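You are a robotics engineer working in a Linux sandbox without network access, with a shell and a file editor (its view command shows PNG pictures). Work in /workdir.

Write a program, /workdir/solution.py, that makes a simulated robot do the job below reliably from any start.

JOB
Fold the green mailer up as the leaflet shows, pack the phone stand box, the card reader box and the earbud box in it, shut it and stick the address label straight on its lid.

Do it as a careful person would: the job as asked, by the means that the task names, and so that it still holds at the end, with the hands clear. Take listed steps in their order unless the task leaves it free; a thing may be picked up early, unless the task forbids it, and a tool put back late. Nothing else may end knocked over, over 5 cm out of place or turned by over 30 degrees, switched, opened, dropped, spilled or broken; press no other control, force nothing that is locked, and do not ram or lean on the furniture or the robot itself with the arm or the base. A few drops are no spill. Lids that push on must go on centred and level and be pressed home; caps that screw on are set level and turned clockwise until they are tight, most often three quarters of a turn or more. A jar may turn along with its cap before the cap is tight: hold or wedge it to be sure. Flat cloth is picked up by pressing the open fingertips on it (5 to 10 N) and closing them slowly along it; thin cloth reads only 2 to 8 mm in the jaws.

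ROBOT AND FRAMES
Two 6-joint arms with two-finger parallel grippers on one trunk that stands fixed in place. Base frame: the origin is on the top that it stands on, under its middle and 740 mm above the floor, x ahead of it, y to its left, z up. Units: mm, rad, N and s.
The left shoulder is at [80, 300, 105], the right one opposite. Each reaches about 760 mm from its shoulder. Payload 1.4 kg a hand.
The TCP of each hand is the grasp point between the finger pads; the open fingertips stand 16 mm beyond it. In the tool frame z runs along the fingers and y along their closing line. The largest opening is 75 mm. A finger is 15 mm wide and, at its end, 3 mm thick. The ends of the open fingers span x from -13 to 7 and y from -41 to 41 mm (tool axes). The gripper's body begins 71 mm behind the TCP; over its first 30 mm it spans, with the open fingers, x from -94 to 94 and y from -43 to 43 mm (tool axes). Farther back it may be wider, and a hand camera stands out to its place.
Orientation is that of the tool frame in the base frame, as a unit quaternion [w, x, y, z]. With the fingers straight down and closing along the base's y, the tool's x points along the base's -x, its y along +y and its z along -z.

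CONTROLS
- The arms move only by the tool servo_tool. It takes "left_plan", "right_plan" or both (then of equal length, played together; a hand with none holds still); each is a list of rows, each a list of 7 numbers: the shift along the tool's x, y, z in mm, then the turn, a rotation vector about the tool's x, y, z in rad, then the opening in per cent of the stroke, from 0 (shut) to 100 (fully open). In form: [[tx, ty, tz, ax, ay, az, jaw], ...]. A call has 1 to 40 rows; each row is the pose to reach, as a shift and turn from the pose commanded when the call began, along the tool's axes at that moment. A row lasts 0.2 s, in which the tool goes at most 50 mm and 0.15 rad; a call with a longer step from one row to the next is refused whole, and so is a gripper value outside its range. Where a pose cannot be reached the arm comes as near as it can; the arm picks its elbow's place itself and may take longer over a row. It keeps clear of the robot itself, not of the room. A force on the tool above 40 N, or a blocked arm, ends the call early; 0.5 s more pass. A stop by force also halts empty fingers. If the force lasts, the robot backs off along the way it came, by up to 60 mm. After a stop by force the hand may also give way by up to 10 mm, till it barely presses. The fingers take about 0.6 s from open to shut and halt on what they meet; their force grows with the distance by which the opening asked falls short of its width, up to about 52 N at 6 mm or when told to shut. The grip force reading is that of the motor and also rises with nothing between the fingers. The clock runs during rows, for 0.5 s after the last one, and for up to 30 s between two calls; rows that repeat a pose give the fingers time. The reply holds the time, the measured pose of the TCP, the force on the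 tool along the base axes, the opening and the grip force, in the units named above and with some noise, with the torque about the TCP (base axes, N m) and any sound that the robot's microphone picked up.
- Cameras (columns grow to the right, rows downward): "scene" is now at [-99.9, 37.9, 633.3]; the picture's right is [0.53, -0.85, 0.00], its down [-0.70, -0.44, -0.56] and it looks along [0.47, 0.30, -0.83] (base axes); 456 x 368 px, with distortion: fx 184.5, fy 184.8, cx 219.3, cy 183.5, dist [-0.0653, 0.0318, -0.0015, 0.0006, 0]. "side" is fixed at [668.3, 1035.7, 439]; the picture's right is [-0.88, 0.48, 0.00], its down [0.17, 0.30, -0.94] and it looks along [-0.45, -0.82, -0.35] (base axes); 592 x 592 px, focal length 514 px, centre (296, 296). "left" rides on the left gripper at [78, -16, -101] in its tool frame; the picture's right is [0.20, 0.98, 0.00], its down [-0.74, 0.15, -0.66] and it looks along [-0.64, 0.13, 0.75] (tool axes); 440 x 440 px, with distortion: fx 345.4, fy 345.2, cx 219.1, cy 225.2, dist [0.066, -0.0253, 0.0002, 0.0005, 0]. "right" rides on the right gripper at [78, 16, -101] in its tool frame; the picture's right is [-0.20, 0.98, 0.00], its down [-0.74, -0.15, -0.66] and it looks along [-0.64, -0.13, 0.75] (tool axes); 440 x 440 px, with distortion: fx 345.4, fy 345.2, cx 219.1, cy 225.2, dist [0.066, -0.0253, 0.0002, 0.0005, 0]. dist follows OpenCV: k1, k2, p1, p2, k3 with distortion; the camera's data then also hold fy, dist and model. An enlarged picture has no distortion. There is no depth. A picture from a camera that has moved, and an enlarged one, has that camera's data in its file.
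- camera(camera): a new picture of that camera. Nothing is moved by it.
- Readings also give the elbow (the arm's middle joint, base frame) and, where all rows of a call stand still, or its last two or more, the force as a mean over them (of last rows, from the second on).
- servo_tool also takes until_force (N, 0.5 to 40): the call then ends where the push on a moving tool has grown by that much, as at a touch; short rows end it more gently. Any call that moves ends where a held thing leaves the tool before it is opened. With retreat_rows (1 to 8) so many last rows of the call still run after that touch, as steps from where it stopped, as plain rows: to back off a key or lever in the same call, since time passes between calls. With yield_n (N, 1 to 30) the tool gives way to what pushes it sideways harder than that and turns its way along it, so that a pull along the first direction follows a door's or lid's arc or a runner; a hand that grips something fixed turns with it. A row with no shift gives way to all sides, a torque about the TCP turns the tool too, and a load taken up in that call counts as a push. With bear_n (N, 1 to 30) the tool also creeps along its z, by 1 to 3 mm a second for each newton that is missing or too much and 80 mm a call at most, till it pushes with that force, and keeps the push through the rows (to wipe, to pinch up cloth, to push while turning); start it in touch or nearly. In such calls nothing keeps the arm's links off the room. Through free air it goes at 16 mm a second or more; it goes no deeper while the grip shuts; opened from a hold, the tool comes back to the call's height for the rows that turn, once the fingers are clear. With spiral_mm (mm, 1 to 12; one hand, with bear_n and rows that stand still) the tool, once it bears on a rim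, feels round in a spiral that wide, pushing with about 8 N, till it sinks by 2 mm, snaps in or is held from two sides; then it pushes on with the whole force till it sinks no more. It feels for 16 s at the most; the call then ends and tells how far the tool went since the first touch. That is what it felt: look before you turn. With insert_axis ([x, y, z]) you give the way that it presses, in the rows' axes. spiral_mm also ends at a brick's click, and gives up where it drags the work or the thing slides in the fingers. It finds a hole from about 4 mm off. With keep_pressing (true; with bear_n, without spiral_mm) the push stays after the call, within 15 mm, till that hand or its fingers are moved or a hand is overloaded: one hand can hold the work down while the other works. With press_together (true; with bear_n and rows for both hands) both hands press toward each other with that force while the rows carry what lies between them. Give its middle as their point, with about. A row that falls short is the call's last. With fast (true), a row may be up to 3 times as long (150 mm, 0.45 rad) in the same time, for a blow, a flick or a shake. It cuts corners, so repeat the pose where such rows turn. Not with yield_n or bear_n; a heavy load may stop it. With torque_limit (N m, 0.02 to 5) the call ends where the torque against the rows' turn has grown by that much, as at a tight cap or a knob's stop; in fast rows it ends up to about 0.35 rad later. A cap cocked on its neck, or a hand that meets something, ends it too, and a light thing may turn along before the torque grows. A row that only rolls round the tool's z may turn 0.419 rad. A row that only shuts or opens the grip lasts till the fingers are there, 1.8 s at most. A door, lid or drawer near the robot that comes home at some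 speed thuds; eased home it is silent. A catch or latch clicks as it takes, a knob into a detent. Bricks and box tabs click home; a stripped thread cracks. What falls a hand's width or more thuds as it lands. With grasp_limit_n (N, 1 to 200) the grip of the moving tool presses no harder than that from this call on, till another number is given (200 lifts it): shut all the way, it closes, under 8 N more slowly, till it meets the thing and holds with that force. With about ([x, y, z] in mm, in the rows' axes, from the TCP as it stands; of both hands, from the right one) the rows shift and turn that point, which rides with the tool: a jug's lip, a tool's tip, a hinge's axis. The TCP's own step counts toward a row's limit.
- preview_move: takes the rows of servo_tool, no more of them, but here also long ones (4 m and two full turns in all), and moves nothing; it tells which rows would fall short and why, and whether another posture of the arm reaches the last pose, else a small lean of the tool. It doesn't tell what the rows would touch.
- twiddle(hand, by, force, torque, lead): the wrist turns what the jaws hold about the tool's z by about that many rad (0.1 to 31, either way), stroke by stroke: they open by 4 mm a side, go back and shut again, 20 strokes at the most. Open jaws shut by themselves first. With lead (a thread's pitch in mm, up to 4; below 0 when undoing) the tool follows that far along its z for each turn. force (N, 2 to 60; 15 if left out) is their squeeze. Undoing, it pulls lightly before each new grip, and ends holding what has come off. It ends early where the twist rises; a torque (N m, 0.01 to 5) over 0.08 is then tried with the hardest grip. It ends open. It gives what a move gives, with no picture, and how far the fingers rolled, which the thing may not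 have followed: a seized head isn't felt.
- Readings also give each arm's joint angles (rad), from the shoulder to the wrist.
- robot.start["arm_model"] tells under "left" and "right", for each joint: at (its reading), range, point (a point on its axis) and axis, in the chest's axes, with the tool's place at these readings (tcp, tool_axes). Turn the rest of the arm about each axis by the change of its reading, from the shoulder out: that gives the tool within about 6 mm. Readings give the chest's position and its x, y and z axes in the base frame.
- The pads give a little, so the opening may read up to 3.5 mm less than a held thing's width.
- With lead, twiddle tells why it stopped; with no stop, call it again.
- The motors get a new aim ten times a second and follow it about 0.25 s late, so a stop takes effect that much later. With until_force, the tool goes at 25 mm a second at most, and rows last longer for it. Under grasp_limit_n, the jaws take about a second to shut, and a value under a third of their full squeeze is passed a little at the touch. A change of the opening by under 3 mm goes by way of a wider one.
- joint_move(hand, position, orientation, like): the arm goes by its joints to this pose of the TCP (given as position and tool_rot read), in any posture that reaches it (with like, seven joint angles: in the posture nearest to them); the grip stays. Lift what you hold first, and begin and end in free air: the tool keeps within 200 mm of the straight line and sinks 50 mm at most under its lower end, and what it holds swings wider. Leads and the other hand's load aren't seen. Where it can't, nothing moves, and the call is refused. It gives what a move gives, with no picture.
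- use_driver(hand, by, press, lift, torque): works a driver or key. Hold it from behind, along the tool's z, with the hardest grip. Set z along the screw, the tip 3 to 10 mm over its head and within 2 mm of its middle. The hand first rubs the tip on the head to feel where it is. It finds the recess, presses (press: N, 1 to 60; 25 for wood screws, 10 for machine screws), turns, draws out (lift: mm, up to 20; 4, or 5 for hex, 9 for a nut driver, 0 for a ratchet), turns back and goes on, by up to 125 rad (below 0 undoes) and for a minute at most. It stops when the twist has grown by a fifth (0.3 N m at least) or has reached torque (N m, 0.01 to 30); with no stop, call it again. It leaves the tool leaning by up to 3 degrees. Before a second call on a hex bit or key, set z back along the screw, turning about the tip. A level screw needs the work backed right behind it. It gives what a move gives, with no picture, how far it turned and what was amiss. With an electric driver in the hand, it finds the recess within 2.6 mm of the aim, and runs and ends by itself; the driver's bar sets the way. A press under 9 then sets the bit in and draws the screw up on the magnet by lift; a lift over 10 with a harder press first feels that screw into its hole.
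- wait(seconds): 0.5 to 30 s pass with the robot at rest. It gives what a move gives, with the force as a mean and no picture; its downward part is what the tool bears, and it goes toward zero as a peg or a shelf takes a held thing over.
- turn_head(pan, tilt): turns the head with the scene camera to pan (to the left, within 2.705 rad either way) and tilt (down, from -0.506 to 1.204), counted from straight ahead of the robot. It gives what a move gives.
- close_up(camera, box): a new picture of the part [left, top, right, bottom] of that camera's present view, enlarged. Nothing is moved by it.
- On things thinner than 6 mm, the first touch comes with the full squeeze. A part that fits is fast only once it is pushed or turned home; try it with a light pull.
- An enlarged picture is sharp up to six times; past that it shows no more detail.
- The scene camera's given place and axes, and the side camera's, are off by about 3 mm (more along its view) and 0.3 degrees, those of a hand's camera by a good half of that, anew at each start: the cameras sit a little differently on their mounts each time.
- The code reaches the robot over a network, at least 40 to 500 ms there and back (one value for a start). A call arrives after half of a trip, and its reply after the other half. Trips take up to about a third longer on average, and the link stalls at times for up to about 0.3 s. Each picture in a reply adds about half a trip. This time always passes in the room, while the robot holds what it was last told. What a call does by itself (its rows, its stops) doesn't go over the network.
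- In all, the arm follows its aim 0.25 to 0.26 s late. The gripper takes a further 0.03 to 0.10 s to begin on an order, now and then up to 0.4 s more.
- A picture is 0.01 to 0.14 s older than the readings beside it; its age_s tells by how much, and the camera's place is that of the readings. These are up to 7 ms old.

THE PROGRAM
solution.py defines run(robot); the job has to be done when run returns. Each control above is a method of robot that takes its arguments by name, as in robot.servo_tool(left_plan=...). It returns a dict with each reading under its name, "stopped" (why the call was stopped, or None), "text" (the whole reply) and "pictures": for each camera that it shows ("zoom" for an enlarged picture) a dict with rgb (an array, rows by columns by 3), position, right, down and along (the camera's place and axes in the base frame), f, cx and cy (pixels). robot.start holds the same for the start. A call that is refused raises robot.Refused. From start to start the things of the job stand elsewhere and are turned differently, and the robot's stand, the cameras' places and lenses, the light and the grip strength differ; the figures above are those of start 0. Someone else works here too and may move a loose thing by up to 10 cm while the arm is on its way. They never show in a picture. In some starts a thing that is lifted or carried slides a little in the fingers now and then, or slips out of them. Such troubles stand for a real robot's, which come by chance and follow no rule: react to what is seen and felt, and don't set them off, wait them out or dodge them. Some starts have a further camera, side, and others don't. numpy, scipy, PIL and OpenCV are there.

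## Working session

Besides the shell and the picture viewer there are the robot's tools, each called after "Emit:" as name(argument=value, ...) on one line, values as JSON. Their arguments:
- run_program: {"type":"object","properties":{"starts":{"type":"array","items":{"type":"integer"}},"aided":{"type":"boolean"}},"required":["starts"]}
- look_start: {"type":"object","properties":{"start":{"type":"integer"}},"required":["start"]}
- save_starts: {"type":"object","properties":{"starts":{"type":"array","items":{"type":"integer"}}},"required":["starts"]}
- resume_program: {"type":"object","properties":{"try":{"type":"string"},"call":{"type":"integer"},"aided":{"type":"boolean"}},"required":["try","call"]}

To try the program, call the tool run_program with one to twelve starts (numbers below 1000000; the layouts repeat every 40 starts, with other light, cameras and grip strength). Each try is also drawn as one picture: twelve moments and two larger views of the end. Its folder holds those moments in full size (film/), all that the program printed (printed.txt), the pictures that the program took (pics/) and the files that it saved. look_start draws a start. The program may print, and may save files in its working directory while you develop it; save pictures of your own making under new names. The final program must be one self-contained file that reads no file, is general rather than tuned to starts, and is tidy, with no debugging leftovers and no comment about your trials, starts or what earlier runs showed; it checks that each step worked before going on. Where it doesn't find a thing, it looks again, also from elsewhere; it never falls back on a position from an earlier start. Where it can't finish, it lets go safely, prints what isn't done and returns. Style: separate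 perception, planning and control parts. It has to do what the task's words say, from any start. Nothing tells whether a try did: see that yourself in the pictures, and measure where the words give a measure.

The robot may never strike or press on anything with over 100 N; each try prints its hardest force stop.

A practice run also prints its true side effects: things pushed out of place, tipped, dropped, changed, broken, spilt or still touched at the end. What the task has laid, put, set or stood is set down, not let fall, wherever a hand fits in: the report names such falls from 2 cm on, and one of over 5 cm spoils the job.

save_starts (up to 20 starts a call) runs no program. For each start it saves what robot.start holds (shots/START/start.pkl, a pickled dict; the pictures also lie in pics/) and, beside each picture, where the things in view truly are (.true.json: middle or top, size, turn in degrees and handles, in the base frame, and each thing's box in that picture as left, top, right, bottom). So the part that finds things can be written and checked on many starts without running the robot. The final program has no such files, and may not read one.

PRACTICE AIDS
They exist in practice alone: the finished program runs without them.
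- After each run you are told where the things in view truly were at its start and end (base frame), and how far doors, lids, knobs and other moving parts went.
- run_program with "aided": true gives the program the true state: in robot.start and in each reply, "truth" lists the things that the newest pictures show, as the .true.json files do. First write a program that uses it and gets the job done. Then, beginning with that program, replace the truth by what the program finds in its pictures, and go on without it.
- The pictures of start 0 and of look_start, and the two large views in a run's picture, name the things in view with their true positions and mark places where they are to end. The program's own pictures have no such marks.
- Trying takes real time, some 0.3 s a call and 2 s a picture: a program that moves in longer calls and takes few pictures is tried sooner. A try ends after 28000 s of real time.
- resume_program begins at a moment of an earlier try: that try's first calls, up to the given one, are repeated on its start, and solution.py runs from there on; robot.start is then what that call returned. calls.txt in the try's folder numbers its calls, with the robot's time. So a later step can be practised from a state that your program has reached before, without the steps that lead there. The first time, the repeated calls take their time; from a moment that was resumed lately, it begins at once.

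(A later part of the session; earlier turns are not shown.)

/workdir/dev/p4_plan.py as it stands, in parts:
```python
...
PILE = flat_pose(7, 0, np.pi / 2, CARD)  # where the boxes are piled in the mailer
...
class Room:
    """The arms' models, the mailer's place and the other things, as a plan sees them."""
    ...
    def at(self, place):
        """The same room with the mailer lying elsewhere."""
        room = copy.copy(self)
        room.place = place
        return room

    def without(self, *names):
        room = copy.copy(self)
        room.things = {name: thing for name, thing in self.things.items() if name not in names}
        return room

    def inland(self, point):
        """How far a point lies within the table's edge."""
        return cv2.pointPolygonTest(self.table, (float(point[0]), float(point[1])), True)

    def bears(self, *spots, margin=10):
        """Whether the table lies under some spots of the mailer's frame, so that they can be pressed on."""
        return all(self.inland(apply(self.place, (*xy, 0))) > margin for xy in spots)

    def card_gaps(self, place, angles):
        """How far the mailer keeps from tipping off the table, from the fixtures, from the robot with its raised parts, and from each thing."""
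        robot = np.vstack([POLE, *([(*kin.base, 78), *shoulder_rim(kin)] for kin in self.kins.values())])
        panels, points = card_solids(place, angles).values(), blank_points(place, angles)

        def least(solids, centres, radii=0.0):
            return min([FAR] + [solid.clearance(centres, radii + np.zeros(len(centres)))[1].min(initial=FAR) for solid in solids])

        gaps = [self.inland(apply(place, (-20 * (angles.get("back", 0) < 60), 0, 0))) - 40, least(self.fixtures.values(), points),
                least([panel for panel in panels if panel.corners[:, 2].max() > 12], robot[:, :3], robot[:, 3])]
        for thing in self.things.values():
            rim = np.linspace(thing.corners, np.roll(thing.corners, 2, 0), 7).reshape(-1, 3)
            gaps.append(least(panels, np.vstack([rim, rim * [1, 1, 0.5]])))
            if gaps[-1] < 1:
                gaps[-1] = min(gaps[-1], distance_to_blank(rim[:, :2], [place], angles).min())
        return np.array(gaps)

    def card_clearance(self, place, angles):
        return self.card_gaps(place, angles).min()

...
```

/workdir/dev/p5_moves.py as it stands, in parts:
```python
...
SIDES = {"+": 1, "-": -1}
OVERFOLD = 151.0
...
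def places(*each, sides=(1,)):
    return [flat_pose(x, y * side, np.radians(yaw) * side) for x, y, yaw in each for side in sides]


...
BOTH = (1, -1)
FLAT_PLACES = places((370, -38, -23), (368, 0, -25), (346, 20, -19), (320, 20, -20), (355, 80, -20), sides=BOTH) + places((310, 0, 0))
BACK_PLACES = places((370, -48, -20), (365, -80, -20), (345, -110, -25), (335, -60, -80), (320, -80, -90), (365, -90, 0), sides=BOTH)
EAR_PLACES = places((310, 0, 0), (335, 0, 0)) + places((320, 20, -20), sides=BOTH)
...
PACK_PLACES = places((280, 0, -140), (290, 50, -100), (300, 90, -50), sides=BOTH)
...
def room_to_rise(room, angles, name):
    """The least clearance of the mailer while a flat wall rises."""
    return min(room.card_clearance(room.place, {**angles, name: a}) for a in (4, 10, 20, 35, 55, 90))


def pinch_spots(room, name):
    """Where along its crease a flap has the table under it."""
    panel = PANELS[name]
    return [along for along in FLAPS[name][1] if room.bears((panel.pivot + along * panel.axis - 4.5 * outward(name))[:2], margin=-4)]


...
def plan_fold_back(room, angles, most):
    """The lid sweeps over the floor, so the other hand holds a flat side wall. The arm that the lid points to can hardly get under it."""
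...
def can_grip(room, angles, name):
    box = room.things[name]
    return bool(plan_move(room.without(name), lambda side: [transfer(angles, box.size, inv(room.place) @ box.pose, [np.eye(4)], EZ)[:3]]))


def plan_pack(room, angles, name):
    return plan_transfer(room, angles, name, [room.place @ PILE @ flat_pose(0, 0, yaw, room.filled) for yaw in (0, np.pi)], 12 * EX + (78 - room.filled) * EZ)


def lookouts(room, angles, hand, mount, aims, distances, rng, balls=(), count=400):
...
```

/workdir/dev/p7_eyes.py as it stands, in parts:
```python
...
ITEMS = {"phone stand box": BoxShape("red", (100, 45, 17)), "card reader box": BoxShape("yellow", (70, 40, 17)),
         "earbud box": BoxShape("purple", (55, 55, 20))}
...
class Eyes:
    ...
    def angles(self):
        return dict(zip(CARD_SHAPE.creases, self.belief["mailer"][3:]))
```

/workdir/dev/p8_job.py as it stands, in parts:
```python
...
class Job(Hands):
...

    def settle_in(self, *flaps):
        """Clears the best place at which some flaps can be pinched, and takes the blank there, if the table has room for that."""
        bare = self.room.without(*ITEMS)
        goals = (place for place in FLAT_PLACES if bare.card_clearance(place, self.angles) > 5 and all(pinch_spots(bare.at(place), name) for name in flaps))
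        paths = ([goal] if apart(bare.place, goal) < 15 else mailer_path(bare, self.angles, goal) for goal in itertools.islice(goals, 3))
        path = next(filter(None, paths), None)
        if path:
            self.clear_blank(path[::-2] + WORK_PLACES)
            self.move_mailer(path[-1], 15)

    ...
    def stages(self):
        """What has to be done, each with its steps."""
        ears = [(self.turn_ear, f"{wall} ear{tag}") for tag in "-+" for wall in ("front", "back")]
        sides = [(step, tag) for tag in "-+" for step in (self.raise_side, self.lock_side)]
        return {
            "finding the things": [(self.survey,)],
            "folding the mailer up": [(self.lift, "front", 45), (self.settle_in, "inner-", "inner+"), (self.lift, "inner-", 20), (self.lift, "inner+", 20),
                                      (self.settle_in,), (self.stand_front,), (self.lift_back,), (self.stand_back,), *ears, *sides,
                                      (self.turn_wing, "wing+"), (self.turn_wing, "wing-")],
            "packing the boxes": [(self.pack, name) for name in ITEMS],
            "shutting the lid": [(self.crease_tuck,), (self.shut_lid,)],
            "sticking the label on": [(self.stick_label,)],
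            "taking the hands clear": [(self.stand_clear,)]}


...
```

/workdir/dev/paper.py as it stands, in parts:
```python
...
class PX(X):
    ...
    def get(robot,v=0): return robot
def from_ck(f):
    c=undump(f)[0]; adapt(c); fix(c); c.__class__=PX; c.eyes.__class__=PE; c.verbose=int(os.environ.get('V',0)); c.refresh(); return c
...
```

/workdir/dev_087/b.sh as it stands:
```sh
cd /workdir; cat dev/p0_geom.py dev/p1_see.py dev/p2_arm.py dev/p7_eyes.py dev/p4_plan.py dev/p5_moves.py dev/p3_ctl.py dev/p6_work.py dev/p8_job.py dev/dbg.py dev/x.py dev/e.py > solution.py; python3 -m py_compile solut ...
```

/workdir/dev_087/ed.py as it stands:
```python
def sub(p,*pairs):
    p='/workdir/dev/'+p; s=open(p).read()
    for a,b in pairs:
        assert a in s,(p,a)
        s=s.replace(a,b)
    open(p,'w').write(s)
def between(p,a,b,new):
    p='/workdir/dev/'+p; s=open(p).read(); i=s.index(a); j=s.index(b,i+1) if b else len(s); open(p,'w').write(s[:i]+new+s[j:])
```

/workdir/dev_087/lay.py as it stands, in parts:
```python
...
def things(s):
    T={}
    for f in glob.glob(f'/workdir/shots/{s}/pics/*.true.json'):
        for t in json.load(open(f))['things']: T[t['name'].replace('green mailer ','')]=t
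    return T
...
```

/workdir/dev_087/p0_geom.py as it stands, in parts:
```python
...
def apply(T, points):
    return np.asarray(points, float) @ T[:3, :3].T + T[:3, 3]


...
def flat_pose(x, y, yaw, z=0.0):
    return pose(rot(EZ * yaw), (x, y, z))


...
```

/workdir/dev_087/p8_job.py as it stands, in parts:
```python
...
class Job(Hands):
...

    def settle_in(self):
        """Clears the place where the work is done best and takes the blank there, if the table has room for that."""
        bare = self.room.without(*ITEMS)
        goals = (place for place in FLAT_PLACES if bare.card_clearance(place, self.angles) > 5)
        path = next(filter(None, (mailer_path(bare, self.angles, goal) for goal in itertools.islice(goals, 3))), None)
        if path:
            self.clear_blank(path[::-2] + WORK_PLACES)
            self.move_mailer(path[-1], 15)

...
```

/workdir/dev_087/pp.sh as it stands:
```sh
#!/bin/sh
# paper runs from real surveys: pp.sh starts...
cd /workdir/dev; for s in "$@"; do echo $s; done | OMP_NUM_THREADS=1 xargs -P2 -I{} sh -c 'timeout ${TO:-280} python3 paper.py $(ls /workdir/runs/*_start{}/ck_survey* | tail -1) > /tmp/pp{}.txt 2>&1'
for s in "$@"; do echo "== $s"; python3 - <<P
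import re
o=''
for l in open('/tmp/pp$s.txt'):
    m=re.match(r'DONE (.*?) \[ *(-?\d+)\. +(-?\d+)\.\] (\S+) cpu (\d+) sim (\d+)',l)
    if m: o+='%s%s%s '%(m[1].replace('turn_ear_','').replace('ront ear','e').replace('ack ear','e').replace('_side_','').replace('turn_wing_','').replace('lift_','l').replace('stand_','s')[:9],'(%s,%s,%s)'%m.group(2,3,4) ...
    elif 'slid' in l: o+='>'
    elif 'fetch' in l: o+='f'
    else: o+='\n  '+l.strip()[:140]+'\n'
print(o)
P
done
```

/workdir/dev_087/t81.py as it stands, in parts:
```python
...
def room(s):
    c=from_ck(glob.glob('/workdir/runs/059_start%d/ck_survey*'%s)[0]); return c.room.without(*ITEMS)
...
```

```bash
cd /workdir/dev; cat > e1.py <<'E'
from ed import *
sub('p4_plan.py',('''(-20 * (angles.get("back", 0) < 60), 0, 0)''','''(0 if self.filled else -20, 0, 0)'''))
sub('p5_moves.py',
('''def plan_pack(room, angles, name):
''','''def plan_pack(room, angles, name):
    if not room.bears(PILE[:2, 3], margin=35):
        return None
'''))
E
python3 e1.py; cat > t94.py <<'E'
from paper import *
c=from_ck('/tmp/pp/start77_turn_wing_wing-.pkl'); r=c.room
for n in ITEMS: print(n,np.round(r.things[n].middle),can_grip(r,c.angles,n),[bool(plan_pack(r.at(P),c.angles,n)) for P in [r.place]+PACK_PLACES],[round(r.card_clearance(P,c.angles)) for P in PACK_PLACES])
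E
sh /tmp/py t94.py; grep fetch /tmp/pp77.txt; TO=100 sh pp.sh 43 70 59 62 50 66
```

```text
phone stand box [606. 497.   8.] False [False, False, False, False, False, False, False] [-56, -46, -33, -40, -24, -60]
card reader box [ 225. -175.    8.] True [True, False, False, False, False, False, False] [-56, -46, -33, -40, -24, -60]
earbud box [ 350. -125.   10.] True [False, False, False, False, False, False, False] [-56, -46, -33, -40, -24, -60]
    fetch earbu [431. 636.] True [ 350. -125.]
    fetch card  [337. 596.] True [299. 564.]
    fetch card  [299. 564.] True [252. 547.]
    fetch card  [252. 547.] True [290. 579.]
    fetch card  [290. 579.] True [ 225. -175.]
    fetch phone [606. 497.] False [606. 497.]
    fetch phone [606. 497.] False [606. 497.]
    fetch phone [606. 497.] False [606. 497.]
== 43
lfront(252,188,34) f>settle_in(346,20,-19) linner- linner+ >settle_in(370,-38,-23) sfront lback >sback(370,-48,-20) fe- be- >fe+(335,0,-0) be+ raise- >>lock-(340,0,160) raise+ lock+ wing+ >wing-(280,-95,150) fpack_phon(280,-95,150) fpack_card(280,-95,150) pack_earb >crease_tu(290,-90,-150) >>shut_lid(290,-110,0) stick_lab sclear 
== 70
lfront(258,228,12) ff>settle_in(346,20,-19) linner- linner+ >settle_in(370,-38,-23) sfront lback >
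  noway left [ 23. -11.  74.  34.  90.  -0.] 25/233 [ 83.   8. 169. -75. 105. -68.] 6/15
sback[10s] fe- >be-(320,20,-20) >fe+(310,0,-0) be+ raise- >>lock-(310,0,170) raise+ lock+ wing+ wing- fpack_phon(310,0,170) pack_card pack_earb crease_tu >shut_lid(320,-20,20) stick_lab sclear 
== 59
lfront(267,280,-34) fff>settle_in(346,20,-19) linner- linner+ >settle_in(370,-38,-23) sfront lback >
  noway left [ 34. -11.  75.  34.  90.   0.] 25/230 [ 93.   6. 168. -67. 133. -59.] 18/18
sback fe- be- >fe+(335,0,-0) be+ raise- >>lock-(340,0,160) raise+ lock+ wing+ >wing-(280,-95,150) f>pack_phon(280,0,-140) >pack_card(280,0,140) pack_earb >crease_tu(325,80,130) >shut_lid(290,110,-0) stick_lab sclear 
== 62
lfront(254,215,-26) fff>settle_in(346,20,-19) linner- linner+ >settle_in(370,-38,-23) sfront lback >
  noway left [ 34. -11.  74.  34.  90.   0.] 25/233 [ 99.   4. 167. -63. 139. -57.] 18/18

  noway left [ 34. -11.  74.  34.  90.   0.] 25/166 [ 99.   4. 167. -63. 139. -57.] 18/18

  stand_back: there is no free way for the hands
>sback(345,-110,-25)[13s] fe- >be-(320,20,-20) fe+ be+ raise- >lock-(300,-30,-160) raise+ lock+ >wing+(290,-90,-180) wing- pack_phon >pack_card(280,0,140) pack_earb >crease_tu(290,-90,-150) >>shut_lid(290,-110,0) stick_lab sclear 
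== 50
lfront(306,224,3) fff>settle_in(346,20,-19) linner- linner+ >settle_in(370,-38,-23) sfront lback fff>sback(345,-110,-25) f>fe-(320,20,-20) be- >fe+(310,0,-0) be+ raise- >>lock-(310,0,170) raise+ lock+ wing+ wing- fpack_phon(310,0,170) >pack_card(280,0,-140) pack_earb crease_tu >shut_lid(320,20,-20) stick_lab sclear 
== 66
lfront(185,97,-67) settle_in >linner-(326,249,-24) linner+ settle_in sfront 
  lift_back: no way to do it was found

  lift_back: no way to do it was found
>lback(369,113,2)[81s] >
  noway right [34.  6. 52. 63. 90.  0.] 25/169 [ 91.  19. 149. -63. 124. -63.] 6/7
sback[14s] 
```

```bash
cd /workdir/dev; grep -h "DONE lift_back" -A40 ../runs/086_start{63,41,49}/log.txt | grep "^PLAN" | head -5; cat > t94.py <<'E'
from paper import *
c=from_ck('/tmp/pp/start43_lift_back.pkl'); r=c.room.without(*ITEMS)
Room.bears=lambda s,*sp,margin=3: all(s.inland(apply(s.place,(*xy,0)))>margin for xy in sp)
for yaw in map(int,sys.argv[1:]):
  for x in (335,345,355,370):
    o='%4d %d '%(yaw,x)
    for y in (-130,-105,-80,-55,-30,0):
        P=flat_pose(x,y,np.radians(yaw)); R=r.at(P); cl=r.card_clearance(P,c.angles); rr=room_to_rise(R,c.angles,'back'); p=cl>2 and plan_fold_back(R,c.angles,OVERFOLD)
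        o+=' | %3.0f/%3.0f '%(cl,rr)+('%s%.1f'%(p.hand[0],p.cost) if p else '  - ')
    print(o)
E
(sh /tmp/py t94.py -30 -22 > /tmp/a.txt & sh /tmp/py t94.py -14 -6 > /tmp/b.txt; wait); cat /tmp/a.txt /tmp/b.txt
```

```text
PLAN left 1.4 b-14 d12 -> b-16 d25 hold [  11. -140.]b68 d51
PLAN left 1.3 b-29 d12 -> b-31 d25 hold [  11. -140.]b68 d51
PLAN right 1.3 b14 d12 -> b18 d38 hold [ 11. 140.]b-67 d51
PLAN right 1.4 b135 d51 -> b54 d38 hold [ 0. 29.]b-65 d64
 -30 335  |  19/  0 r1.4 |  24/-12   -  |  25/-15   -  |  25/ -8   -  |  25/  8   -  |  25/  4 l3.2
 -30 345  |  25/  9 l3.0 |  25/ -3 l3.1 |  25/ -6   -  |  25/  1   -  |  25/ 15   -  |  25/ 10 l3.1
 -30 355  |  25/ 17 l2.8 |  25/  7 l2.7 |  25/  4   -  |  25/ 11   -  |  25/ 23 l2.9 |  25/ 15 l3.1
 -30 370  |  15/ 15 l2.6 |  15/ 15 l2.7 |  15/ 15 l2.7 |  15/ 15 l2.6 |  15/ 15 l2.7 |  15/ 15 l3.0
 -22 335  |  25/  4 r1.6 |  25/ -5 r1.8 |  25/-14 r1.6 |  25/-24   -  |  25/-21   -  |  25/ -5   - 
 -22 345  |  25/ 14 l1.5 |  25/  4 l1.5 |  25/ -5 r1.5 |  25/-14   -  |  25/-12   -  |  25/  2   - 
 -22 355  |  25/ 23 l1.3 |  25/ 14 l1.3 |  25/  4 r1.4 |  25/ -4 r1.3 |  25/ -3   -  |  25/  9   - 
 -22 370  |  17/ 17 l1.1 |  17/ 17 l1.1 |  17/ 17 l2.6 |  17/ 11 l2.6 |  17/ 11 l2.9 |  17/ 17 l2.9
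 -14 335  |  14/ -9 r3.5 |  25/ -4   -  |  25/-10   -  |  25/-17   -  |  25/-23   -  |  25/-27   - 
 -14 345  |  20/ -5 r3.3 |  25/  5   -  |  25/ -1 r1.7 |  25/ -7 r1.8 |  25/-13 r1.6 |  25/-17   - 
 -14 355  |  25/ -3 r3.2 |  25/ 15 l1.5 |  25/  9 l1.4 |  25/  3 l1.4 |  25/ -3 r1.5 |  25/ -7   - 
 -14 370  |  17/  6 l1.2 |  17/ 17 l1.2 |  17/ 17 l1.2 |  17/ 17 l1.2 |  17/ 11 r1.3 |  17/  7 l2.8
  -6 335  |   7/-26   -  |  21/-12   -  |  25/-13   -  |  25/-16   -  |  25/-19   -  |  25/-22   - 
  -6 345  |  16/-16   -  |  25/ -6   -  |  25/ -3 r3.6 |  25/ -6 r2.3 |  25/ -9   -  |  25/-12   - 
  -6 355  |  25/-13   -  |  25/  2   -  |  25/  6 r3.4 |  25/  4 r2.2 |  25/  1 l1.6 |  25/ -2   - 
  -6 370  |  18/ -2   -  |  18/ 14 l1.5 |  18/ 18 r3.1 |  18/ 18 l1.4 |  18/ 16 l1.3 |  18/ 13 r1.5
```

```bash
cd /workdir/dev; cat > e1.py <<'E'
from ed import *
sub('p5_moves.py',
('''FLAT_PLACES = places((370, -38, -23), (368, 0, -25), (346, 20, -19),''','''FLAT_PLACES = places((370, -38, -23), (363, -82, -14), (368, 0, -25), (346, 20, -19),'''),
('''BACK_PLACES = places((370, -48, -20), (365, -80, -20),''','''BACK_PLACES = places((370, -95, -17), (365, -80, -14),'''))
sub('p8_job.py',
('''    def settle_in(self, *flaps):
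        """Clears the best place at which some flaps can be pinched, and takes the blank there, if the table has room for that."""
        bare = self.room.without(*ITEMS)
        goals = (place for place in FLAT_PLACES if bare.card_clearance(place, self.angles) > 5 and all(pinch_spots(bare.at(place), name) for name in flaps))
''','''    def settle_in(self):
        """Clears the place where the work is done best and takes the blank there, if the table has room for that."""
        bare = self.room.without(*ITEMS)
        goals = (place for place in FLAT_PLACES
                 if bare.card_clearance(place, self.angles) > 5 and all(pinch_spots(bare.at(place), "inner" + tag) for tag in SIDES))
'''),
('''(self.settle_in, "inner-", "inner+"),''','''(self.settle_in,),'''),
('''                                      (self.settle_in,), (self.stand_front,),''','''                                      (self.stand_front,),'''))
E
python3 e1.py; V=1 LAST="turn_ear_back ear+" TO=100 sh pp.sh 43 70 59 62 50 48 63 67 71 42 49 44 | tr '\n' ' ' | sed 's/== /\n== /g; s/PLAN //g; s/ b-\?[0-9]* d[0-9]* -> b-\?[0-9]* d[0-9]*//g; s/ hold \[[^]]*\]b-\?[0-9]* d[0-9]*//g; s/   */ /g; s/left /L/g; s/right /R/g'
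```

```text
== 43 L0.4 lfront ff>settle_in(363,-82,-14) R0.6 linner- L0.7 linner+ R0.2 sfront R0.5 lback R1.5 sback R1.7 fe- R2.3 be- > L1.8 fe+ L2.4 be+ 
== 70 L0.4 lfront ffff>settle_in(363,-82,-14) R0.6 linner- L0.7 linner+ R0.2 sfront R0.5 lback R1.5 sback R1.7 fe- R2.3 be- > L1.8 fe+ L2.4 be+ 
== 59 L0.4 lfront fff>settle_in(363,-82,-14) R0.6 linner- L0.7 linner+ R0.2 sfront R0.5 lback L1.5 noway L[ 34. -11. 75. 34. 90. 0.] 25/230 [ 89. 12. 163. -70. 121. -64.] 6/22 noway L[ 34. -11. 75. 34. 90. 0.] 25/161 [ 89. 12. 163. -70. 121. -64.] 6/22 stand_back: there is no free way for the hands R1.5 sback R1.7 fe- R2.3 be- > L1.8 fe+ L2.5 be+ 
== 62 L0.4 lfront fff>settle_in(363,-82,-14) R0.6 linner- L0.6 linner+ R0.2 sfront R0.5 lback R1.5 sback R1.7 fe- R2.3 be- > L1.7 fe+ L2.5 be+ 
== 50 L0.4 lfront ffffff>settle_in(363,-82,-14) R0.6 linner- L0.7 linner+ R0.3 sfront R0.5 lback R1.5 sback R1.7 fe- R2.3 be- > L1.8 fe+ L2.4 be+ 
== 48 L0.4 lfront fff>settle_in(363,-82,-14) R0.6 linner- L0.7 linner+ R0.2 sfront R0.5 lback R1.5 sback R1.7 fe- R2.3 be- > L1.7 fe+ L2.4 be+ 
== 63 L0.4 lfront ffff>settle_in(363,-82,-14) R0.7 linner- L0.7 linner+ > R0.2 sfront R0.6 lback > R1.5 sback R1.8 fe- R2.2 be- > L1.7 fe+ L2.5 be+ 
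== 67 L0.4 lfront fff>settle_in(363,-82,-14) R0.6 linner- L0.7 linner+ R0.2 sfront R0.5 lback R1.5 sback R1.7 fe- R2.3 be- > L1.8 fe+ L2.4 be+ 
== 71 L0.4 lfront fff>settle_in(363,-82,-14) R0.6 linner- L0.7 linner+ R0.2 sfront R0.5 lback R1.5 sback R1.7 fe- R2.3 be- > L1.7 fe+ L2.4 be+ 
== 42 L0.4 lfront fff>settle_in(363,-82,-14) R0.6 linner- L0.7 linner+ R0.2 sfront R0.5 lback R1.5 sback R1.7 fe- R2.4 be- > L1.7 fe+ L2.4 be+ 
== 49 L0.4 lfront fff>settle_in(363,-82,-14) R0.6 linner- L0.7 linner+ R0.2 sfront R0.5 lback R1.5 sback R1.7 fe- R2.4 be- > L1.8 fe+ L2.5 be+ 
== 44 R0.4 lfront settle_in R0.5 linner- R0.6 linner+ R0.5 sfront > L3.0 lback[33s] > L1.2 sback[21s] L2.4 fe- L2.2 be- R1.3 fe+ > L1.0 be+ 
```

```bash
cd /workdir; sed '/DONE settle_in/q' runs/087_start50/log.txt | grep -n -A12 "DONE lift_front" | cut -c1-160; ls runs/087_start50/pics | sed -n '40,75p' | tr '\n' ' '; grep -B3 -A3 "slipped" runs/087_start52/log.txt | cut -c1-150; grep -h -A3 "is not where" runs/087_start{59,62}/log.txt | cut -c1-150
```

```text
31:DONE lift_front call 105 t=236 cpu=8 [299. 224.] 1 front=61
32-   phone stand box believed [ 322. -375.   45.] true (array([ 324., -374.,    9.]), -135.0, 0)
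33-   card reader box believed [276. 599. 135.] true (array([274., 597.,   9.]), 135.0, 0)
34-   REGAIN right [15.07  0.07]
35-   earbud box believed [138. 718. -17.] true (array([130., 694.,  28.]), -8.0, 90)
36-   REGAIN right [17.21  0.07]
37-   see10 right True 108/135 err [2 1] -0.7 t0 0.2s
38-  astride [ 77 -75  28] e [-4  0  0] f0 l0.0 w56.3 g0 [3 4 2] M[-2 -1] y1 t0 
39-  grip [ 66 -72  29] e [4 3 1] f0 l0.0 w2.2 g33 [7 6 2] M[-1  0] y1 t0 front=90
40-  slide [  89 -354   27] e [  28 -279   -1] f0 l0.0 w2.2 g33 [5 2 0] M[  61 -261] y-24 t0 front=89
41-   see11 right True 86/104 err [7 0] 0.1 t0 0.3s
42-   see12 scene True 341/364 err [ 3 -2] -0.4 t0 0.3s
43-DONE settle_in call 226 t=480 cpu=12 [363. -37.] -23 front=70 fe+=-2
034_right.png 036_right.json 036_right.png 039_right.json 039_right.png 041_right.json 041_right.png 044_right.json 044_right.png 047_scene.json 047_scene.png 049_scene.json 049_scene.png 051_scene.json 051_scene.png 053_scene.json 053_scene.png 055_scene.json 055_scene.png 063_left.json 063_left.png 066_scene.json 066_scene.png 067_zoom.json 067_zoom.png 083_left.json 083_left.png 084_zoom.json 084_zoom.png 087_zoom.json 087_zoom.png 089_zoom.json 089_zoom.png 091_scene.json 091_scene.png 092_zoom.json   feel -0.8
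   phone stand box believed [ 387. -353.   -4.] true (array([ 391., -354.,    9.]), 176.0, 0)
   card reader box believed [ 77. 724.   0.] true (array([ 78., 720.,   9.]), -1.0, 0)
settle_in: the earbud box slipped from the hand
  at call 139
  STOP stopped in row 1 (right hand): the held thing left the tool; the comma
   see9 scene True 292/311 err [0 0] -0.1 t0 0.1s
settle_in: the card reader box is not where it was
  at call 97
   see4 scene True 359/380 err [2 0] -0.3 t0 0.1s
   see5 scene True 357/381 err [2 0] -0.3 t0 0.1s
--
settle_in: the earbud box is not where it was
  at call 119
   see4 scene True 295/315 err [ 1 -1] -0.3 t0 0.1s
   see5 scene True 344/359 err [ 1 -1] -0.2 t0 0.1s
```

```bash
cd /workdir; for s in 47 52 54 77 78; do echo "== $s"; grep -E "^DONE (turn_ear|raise|lock_side_-)" runs/087_start$s/log.txt | sed -E 's/DONE //; s/turn_ear_//; s/call.*\] -?[0-9]+//; s/(inner|outer|wing|top)[+-]=-?[0-9]+ ?//g; s/(lid|tuck)=-?[0-9]+ ?//g' | tr '\n' '|'; echo; done; grep "DONE turn_ear_back ear-" -A26 runs/087_start47/log.txt | grep -v "see[0-9]\|MISS" | cut -c1-130 | tail -17
```

```text
== 47
front ear-  front=86 back=80 fe+=-24 fe-=76 |back ear-  front=84 back=76 fe+=-24 fe-=77 be-=77 |front ear+  front=81 back=74 fe+=62 be+=-2 fe-=77 be-=76 |back ear+  front=81 back=78 fe+=61 be+=77 fe-=76 be-=76 |raise_side_-  front=80 back=76 fe+=62 be+=77 fe-=76 be-=75 |
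== 52
front ear-  front=83 back=88 fe+=-24 fe-=82 be-=-30 |back ear-  front=83 back=82 fe+=-24 fe-=82 be-=79 |front ear+  front=74 back=81 fe+=79 be+=-15 fe-=83 be-=80 |back ear+  front=72 back=80 fe+=79 be+=85 fe-=83 be-=80 |raise_side_-  front=73 back=79 fe+=79 be+=84 fe-=83 be-=80 |lock_side_-  front=87 back=90 fe+=77 be+=84 fe-=90 be-=90 |raise_side_+  front=86 back=88 fe+=76 be+=84 fe-=90 be-=90 |
== 54
front ear-  front=80 back=88 fe+=-24 be+=-14 fe-=79 |back ear-  front=75 back=77 fe+=-25 be+=-14 fe-=132 be-=80 |front ear+  front=87 back=76 fe+=81 be+=-14 fe-=132 be-=80 |back ear+  front=89 back=75 fe+=81 be+=79 fe-=132 be-=87 |raise_side_-  front=87 back=77 fe+=81 be+=79 fe-=132 be-=87 |lock_side_-  front=90 back=89 fe+=79 be+=80 fe-=132 be-=90 |raise_side_+  front=87 back=88 fe+=75 be+=79 fe-=132 be-=90 |
== 77
front ear-  front=82 back=87 fe+=-7 be+=-14 fe-=78 |back ear-  front=86 back=73 fe+=-7 be+=-13 fe-=78 be-=79 |front ear+  front=80 back=75 fe+=78 be+=-12 fe-=82 be-=79 |back ear+  front=86 back=74 fe+=78 be+=77 fe-=82 be-=83 |raise_side_-  front=84 back=74 fe+=79 be+=79 fe-=80 be-=86 |lock_side_-  front=84 back=88 fe+=80 be+=79 fe-=90 be-=90 |raise_side_+  front=83 back=86 fe+=77 be+=79 fe-=91 be-=73 |
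== 78
front ear-  front=80 back=81 fe+=-2 be+=-9 fe-=81 be-=-9 |back ear-  front=79 back=77 fe+=-2 be+=-9 fe-=81 be-=78 |front ear+  front=77 back=77 fe+=81 be+=-9 fe-=81 be-=78 |back ear+  front=77 back=79 fe+=81 be+=78 fe-=81 be-=79 |raise_side_-  front=78 back=78 fe+=81 be+=79 fe-=80 be-=78 |
  astride [63 -9 29] e [ 1 -9  1] f0 l0.0 w31.0 g0 [1 1 1] M[-2  2] y-1 t0 back=68
  grip [64 -6 28] e [ 2 -6  0] f0 l0.0 w2.2 g56 [2 1 2] M[0 2] y-1 t0 front=90 back=68
  slide [-23  37  28] e [-85  37   0] f0 l0.0 w2.0 g56 [3 5 3] M[-86  40] y3 t0 front=91 back=68
PLAN left 1.9 b-144 d77 -> b-65 d64 hold [ -0. -29.]b90 d51
  feel -1.5
  down [  1 -34   4] e [ 1 -5 -4] f0 l0.0 w0.0 g41 [ 1  1 14] M[-1  5] y0 t0 back=69 fe+=-25
   [ 91 138  12] e [ 3 -2 -5] f0 l3.4 w0.0 g42 [8 0 1] M[-1  5] y0 t0 back=69 fe+=-16
   [ 72 145  16] e [ 1 -1 -2] f1 l0.6 w0.0 g41 [-9 -2  0] M[-1  5] y0 t0 back=69
   [ 56 145  14] e [ 2 -2 -4] f1 l1.3 w0.0 g42 [7 2 0] M[-1  5] y0 t0 back=69 fe+=18
   [ 45 140  13] e [ 6 -1 -5] f2 l4.3 w0.0 g42 [9 2 0] M[-1  5] y0 t0 back=69 fe+=34
   [ 28 128  15] e [ 1 -4 -3] f3 l-2.3 w0.0 g41 [ 7  3 -1] M[-1  5] y0 t0 back=69 fe+=64
   [ 14 115  15] e [-2 -3 -3] f2 l-3.2 w0.0 g42 [ 5  1 -1] M[-1  5] y0 t0 back=69 fe+=87
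   [ 14 101  13] e [ 2  1 -4] f0 l0.3 w0.0 g42 [ 6  3 -1] M[-1  5] y0 t0 back=69 fe+=102
   [ 8 81 12] e [-5 -1 -4] f0 l1.2 w0.0 g42 [2 1 1] M[-1  5] y0 t0 front=86 back=69 fe+=108
   [18 63 13] e [-3 -3 -3] f1 l0.3 w0.0 g42 [-1  0  2] M[-1  5] y0 t0 front=84 back=69 fe+=130
   [19 63 13] e [-2 -3 -2] f1 l0.3 w0.0 g42 [-1 -1  2] M[0 6] y0 t0 front=84 back=69 fe+=132
DONE turn_ear_front ear+ call 457 t=859 cpu=50 [330.  25.] -24 front=81 back=74 tuck=-19 fe+=62 be+=-2 inner+=23 fe-=77 be-=76 out
```

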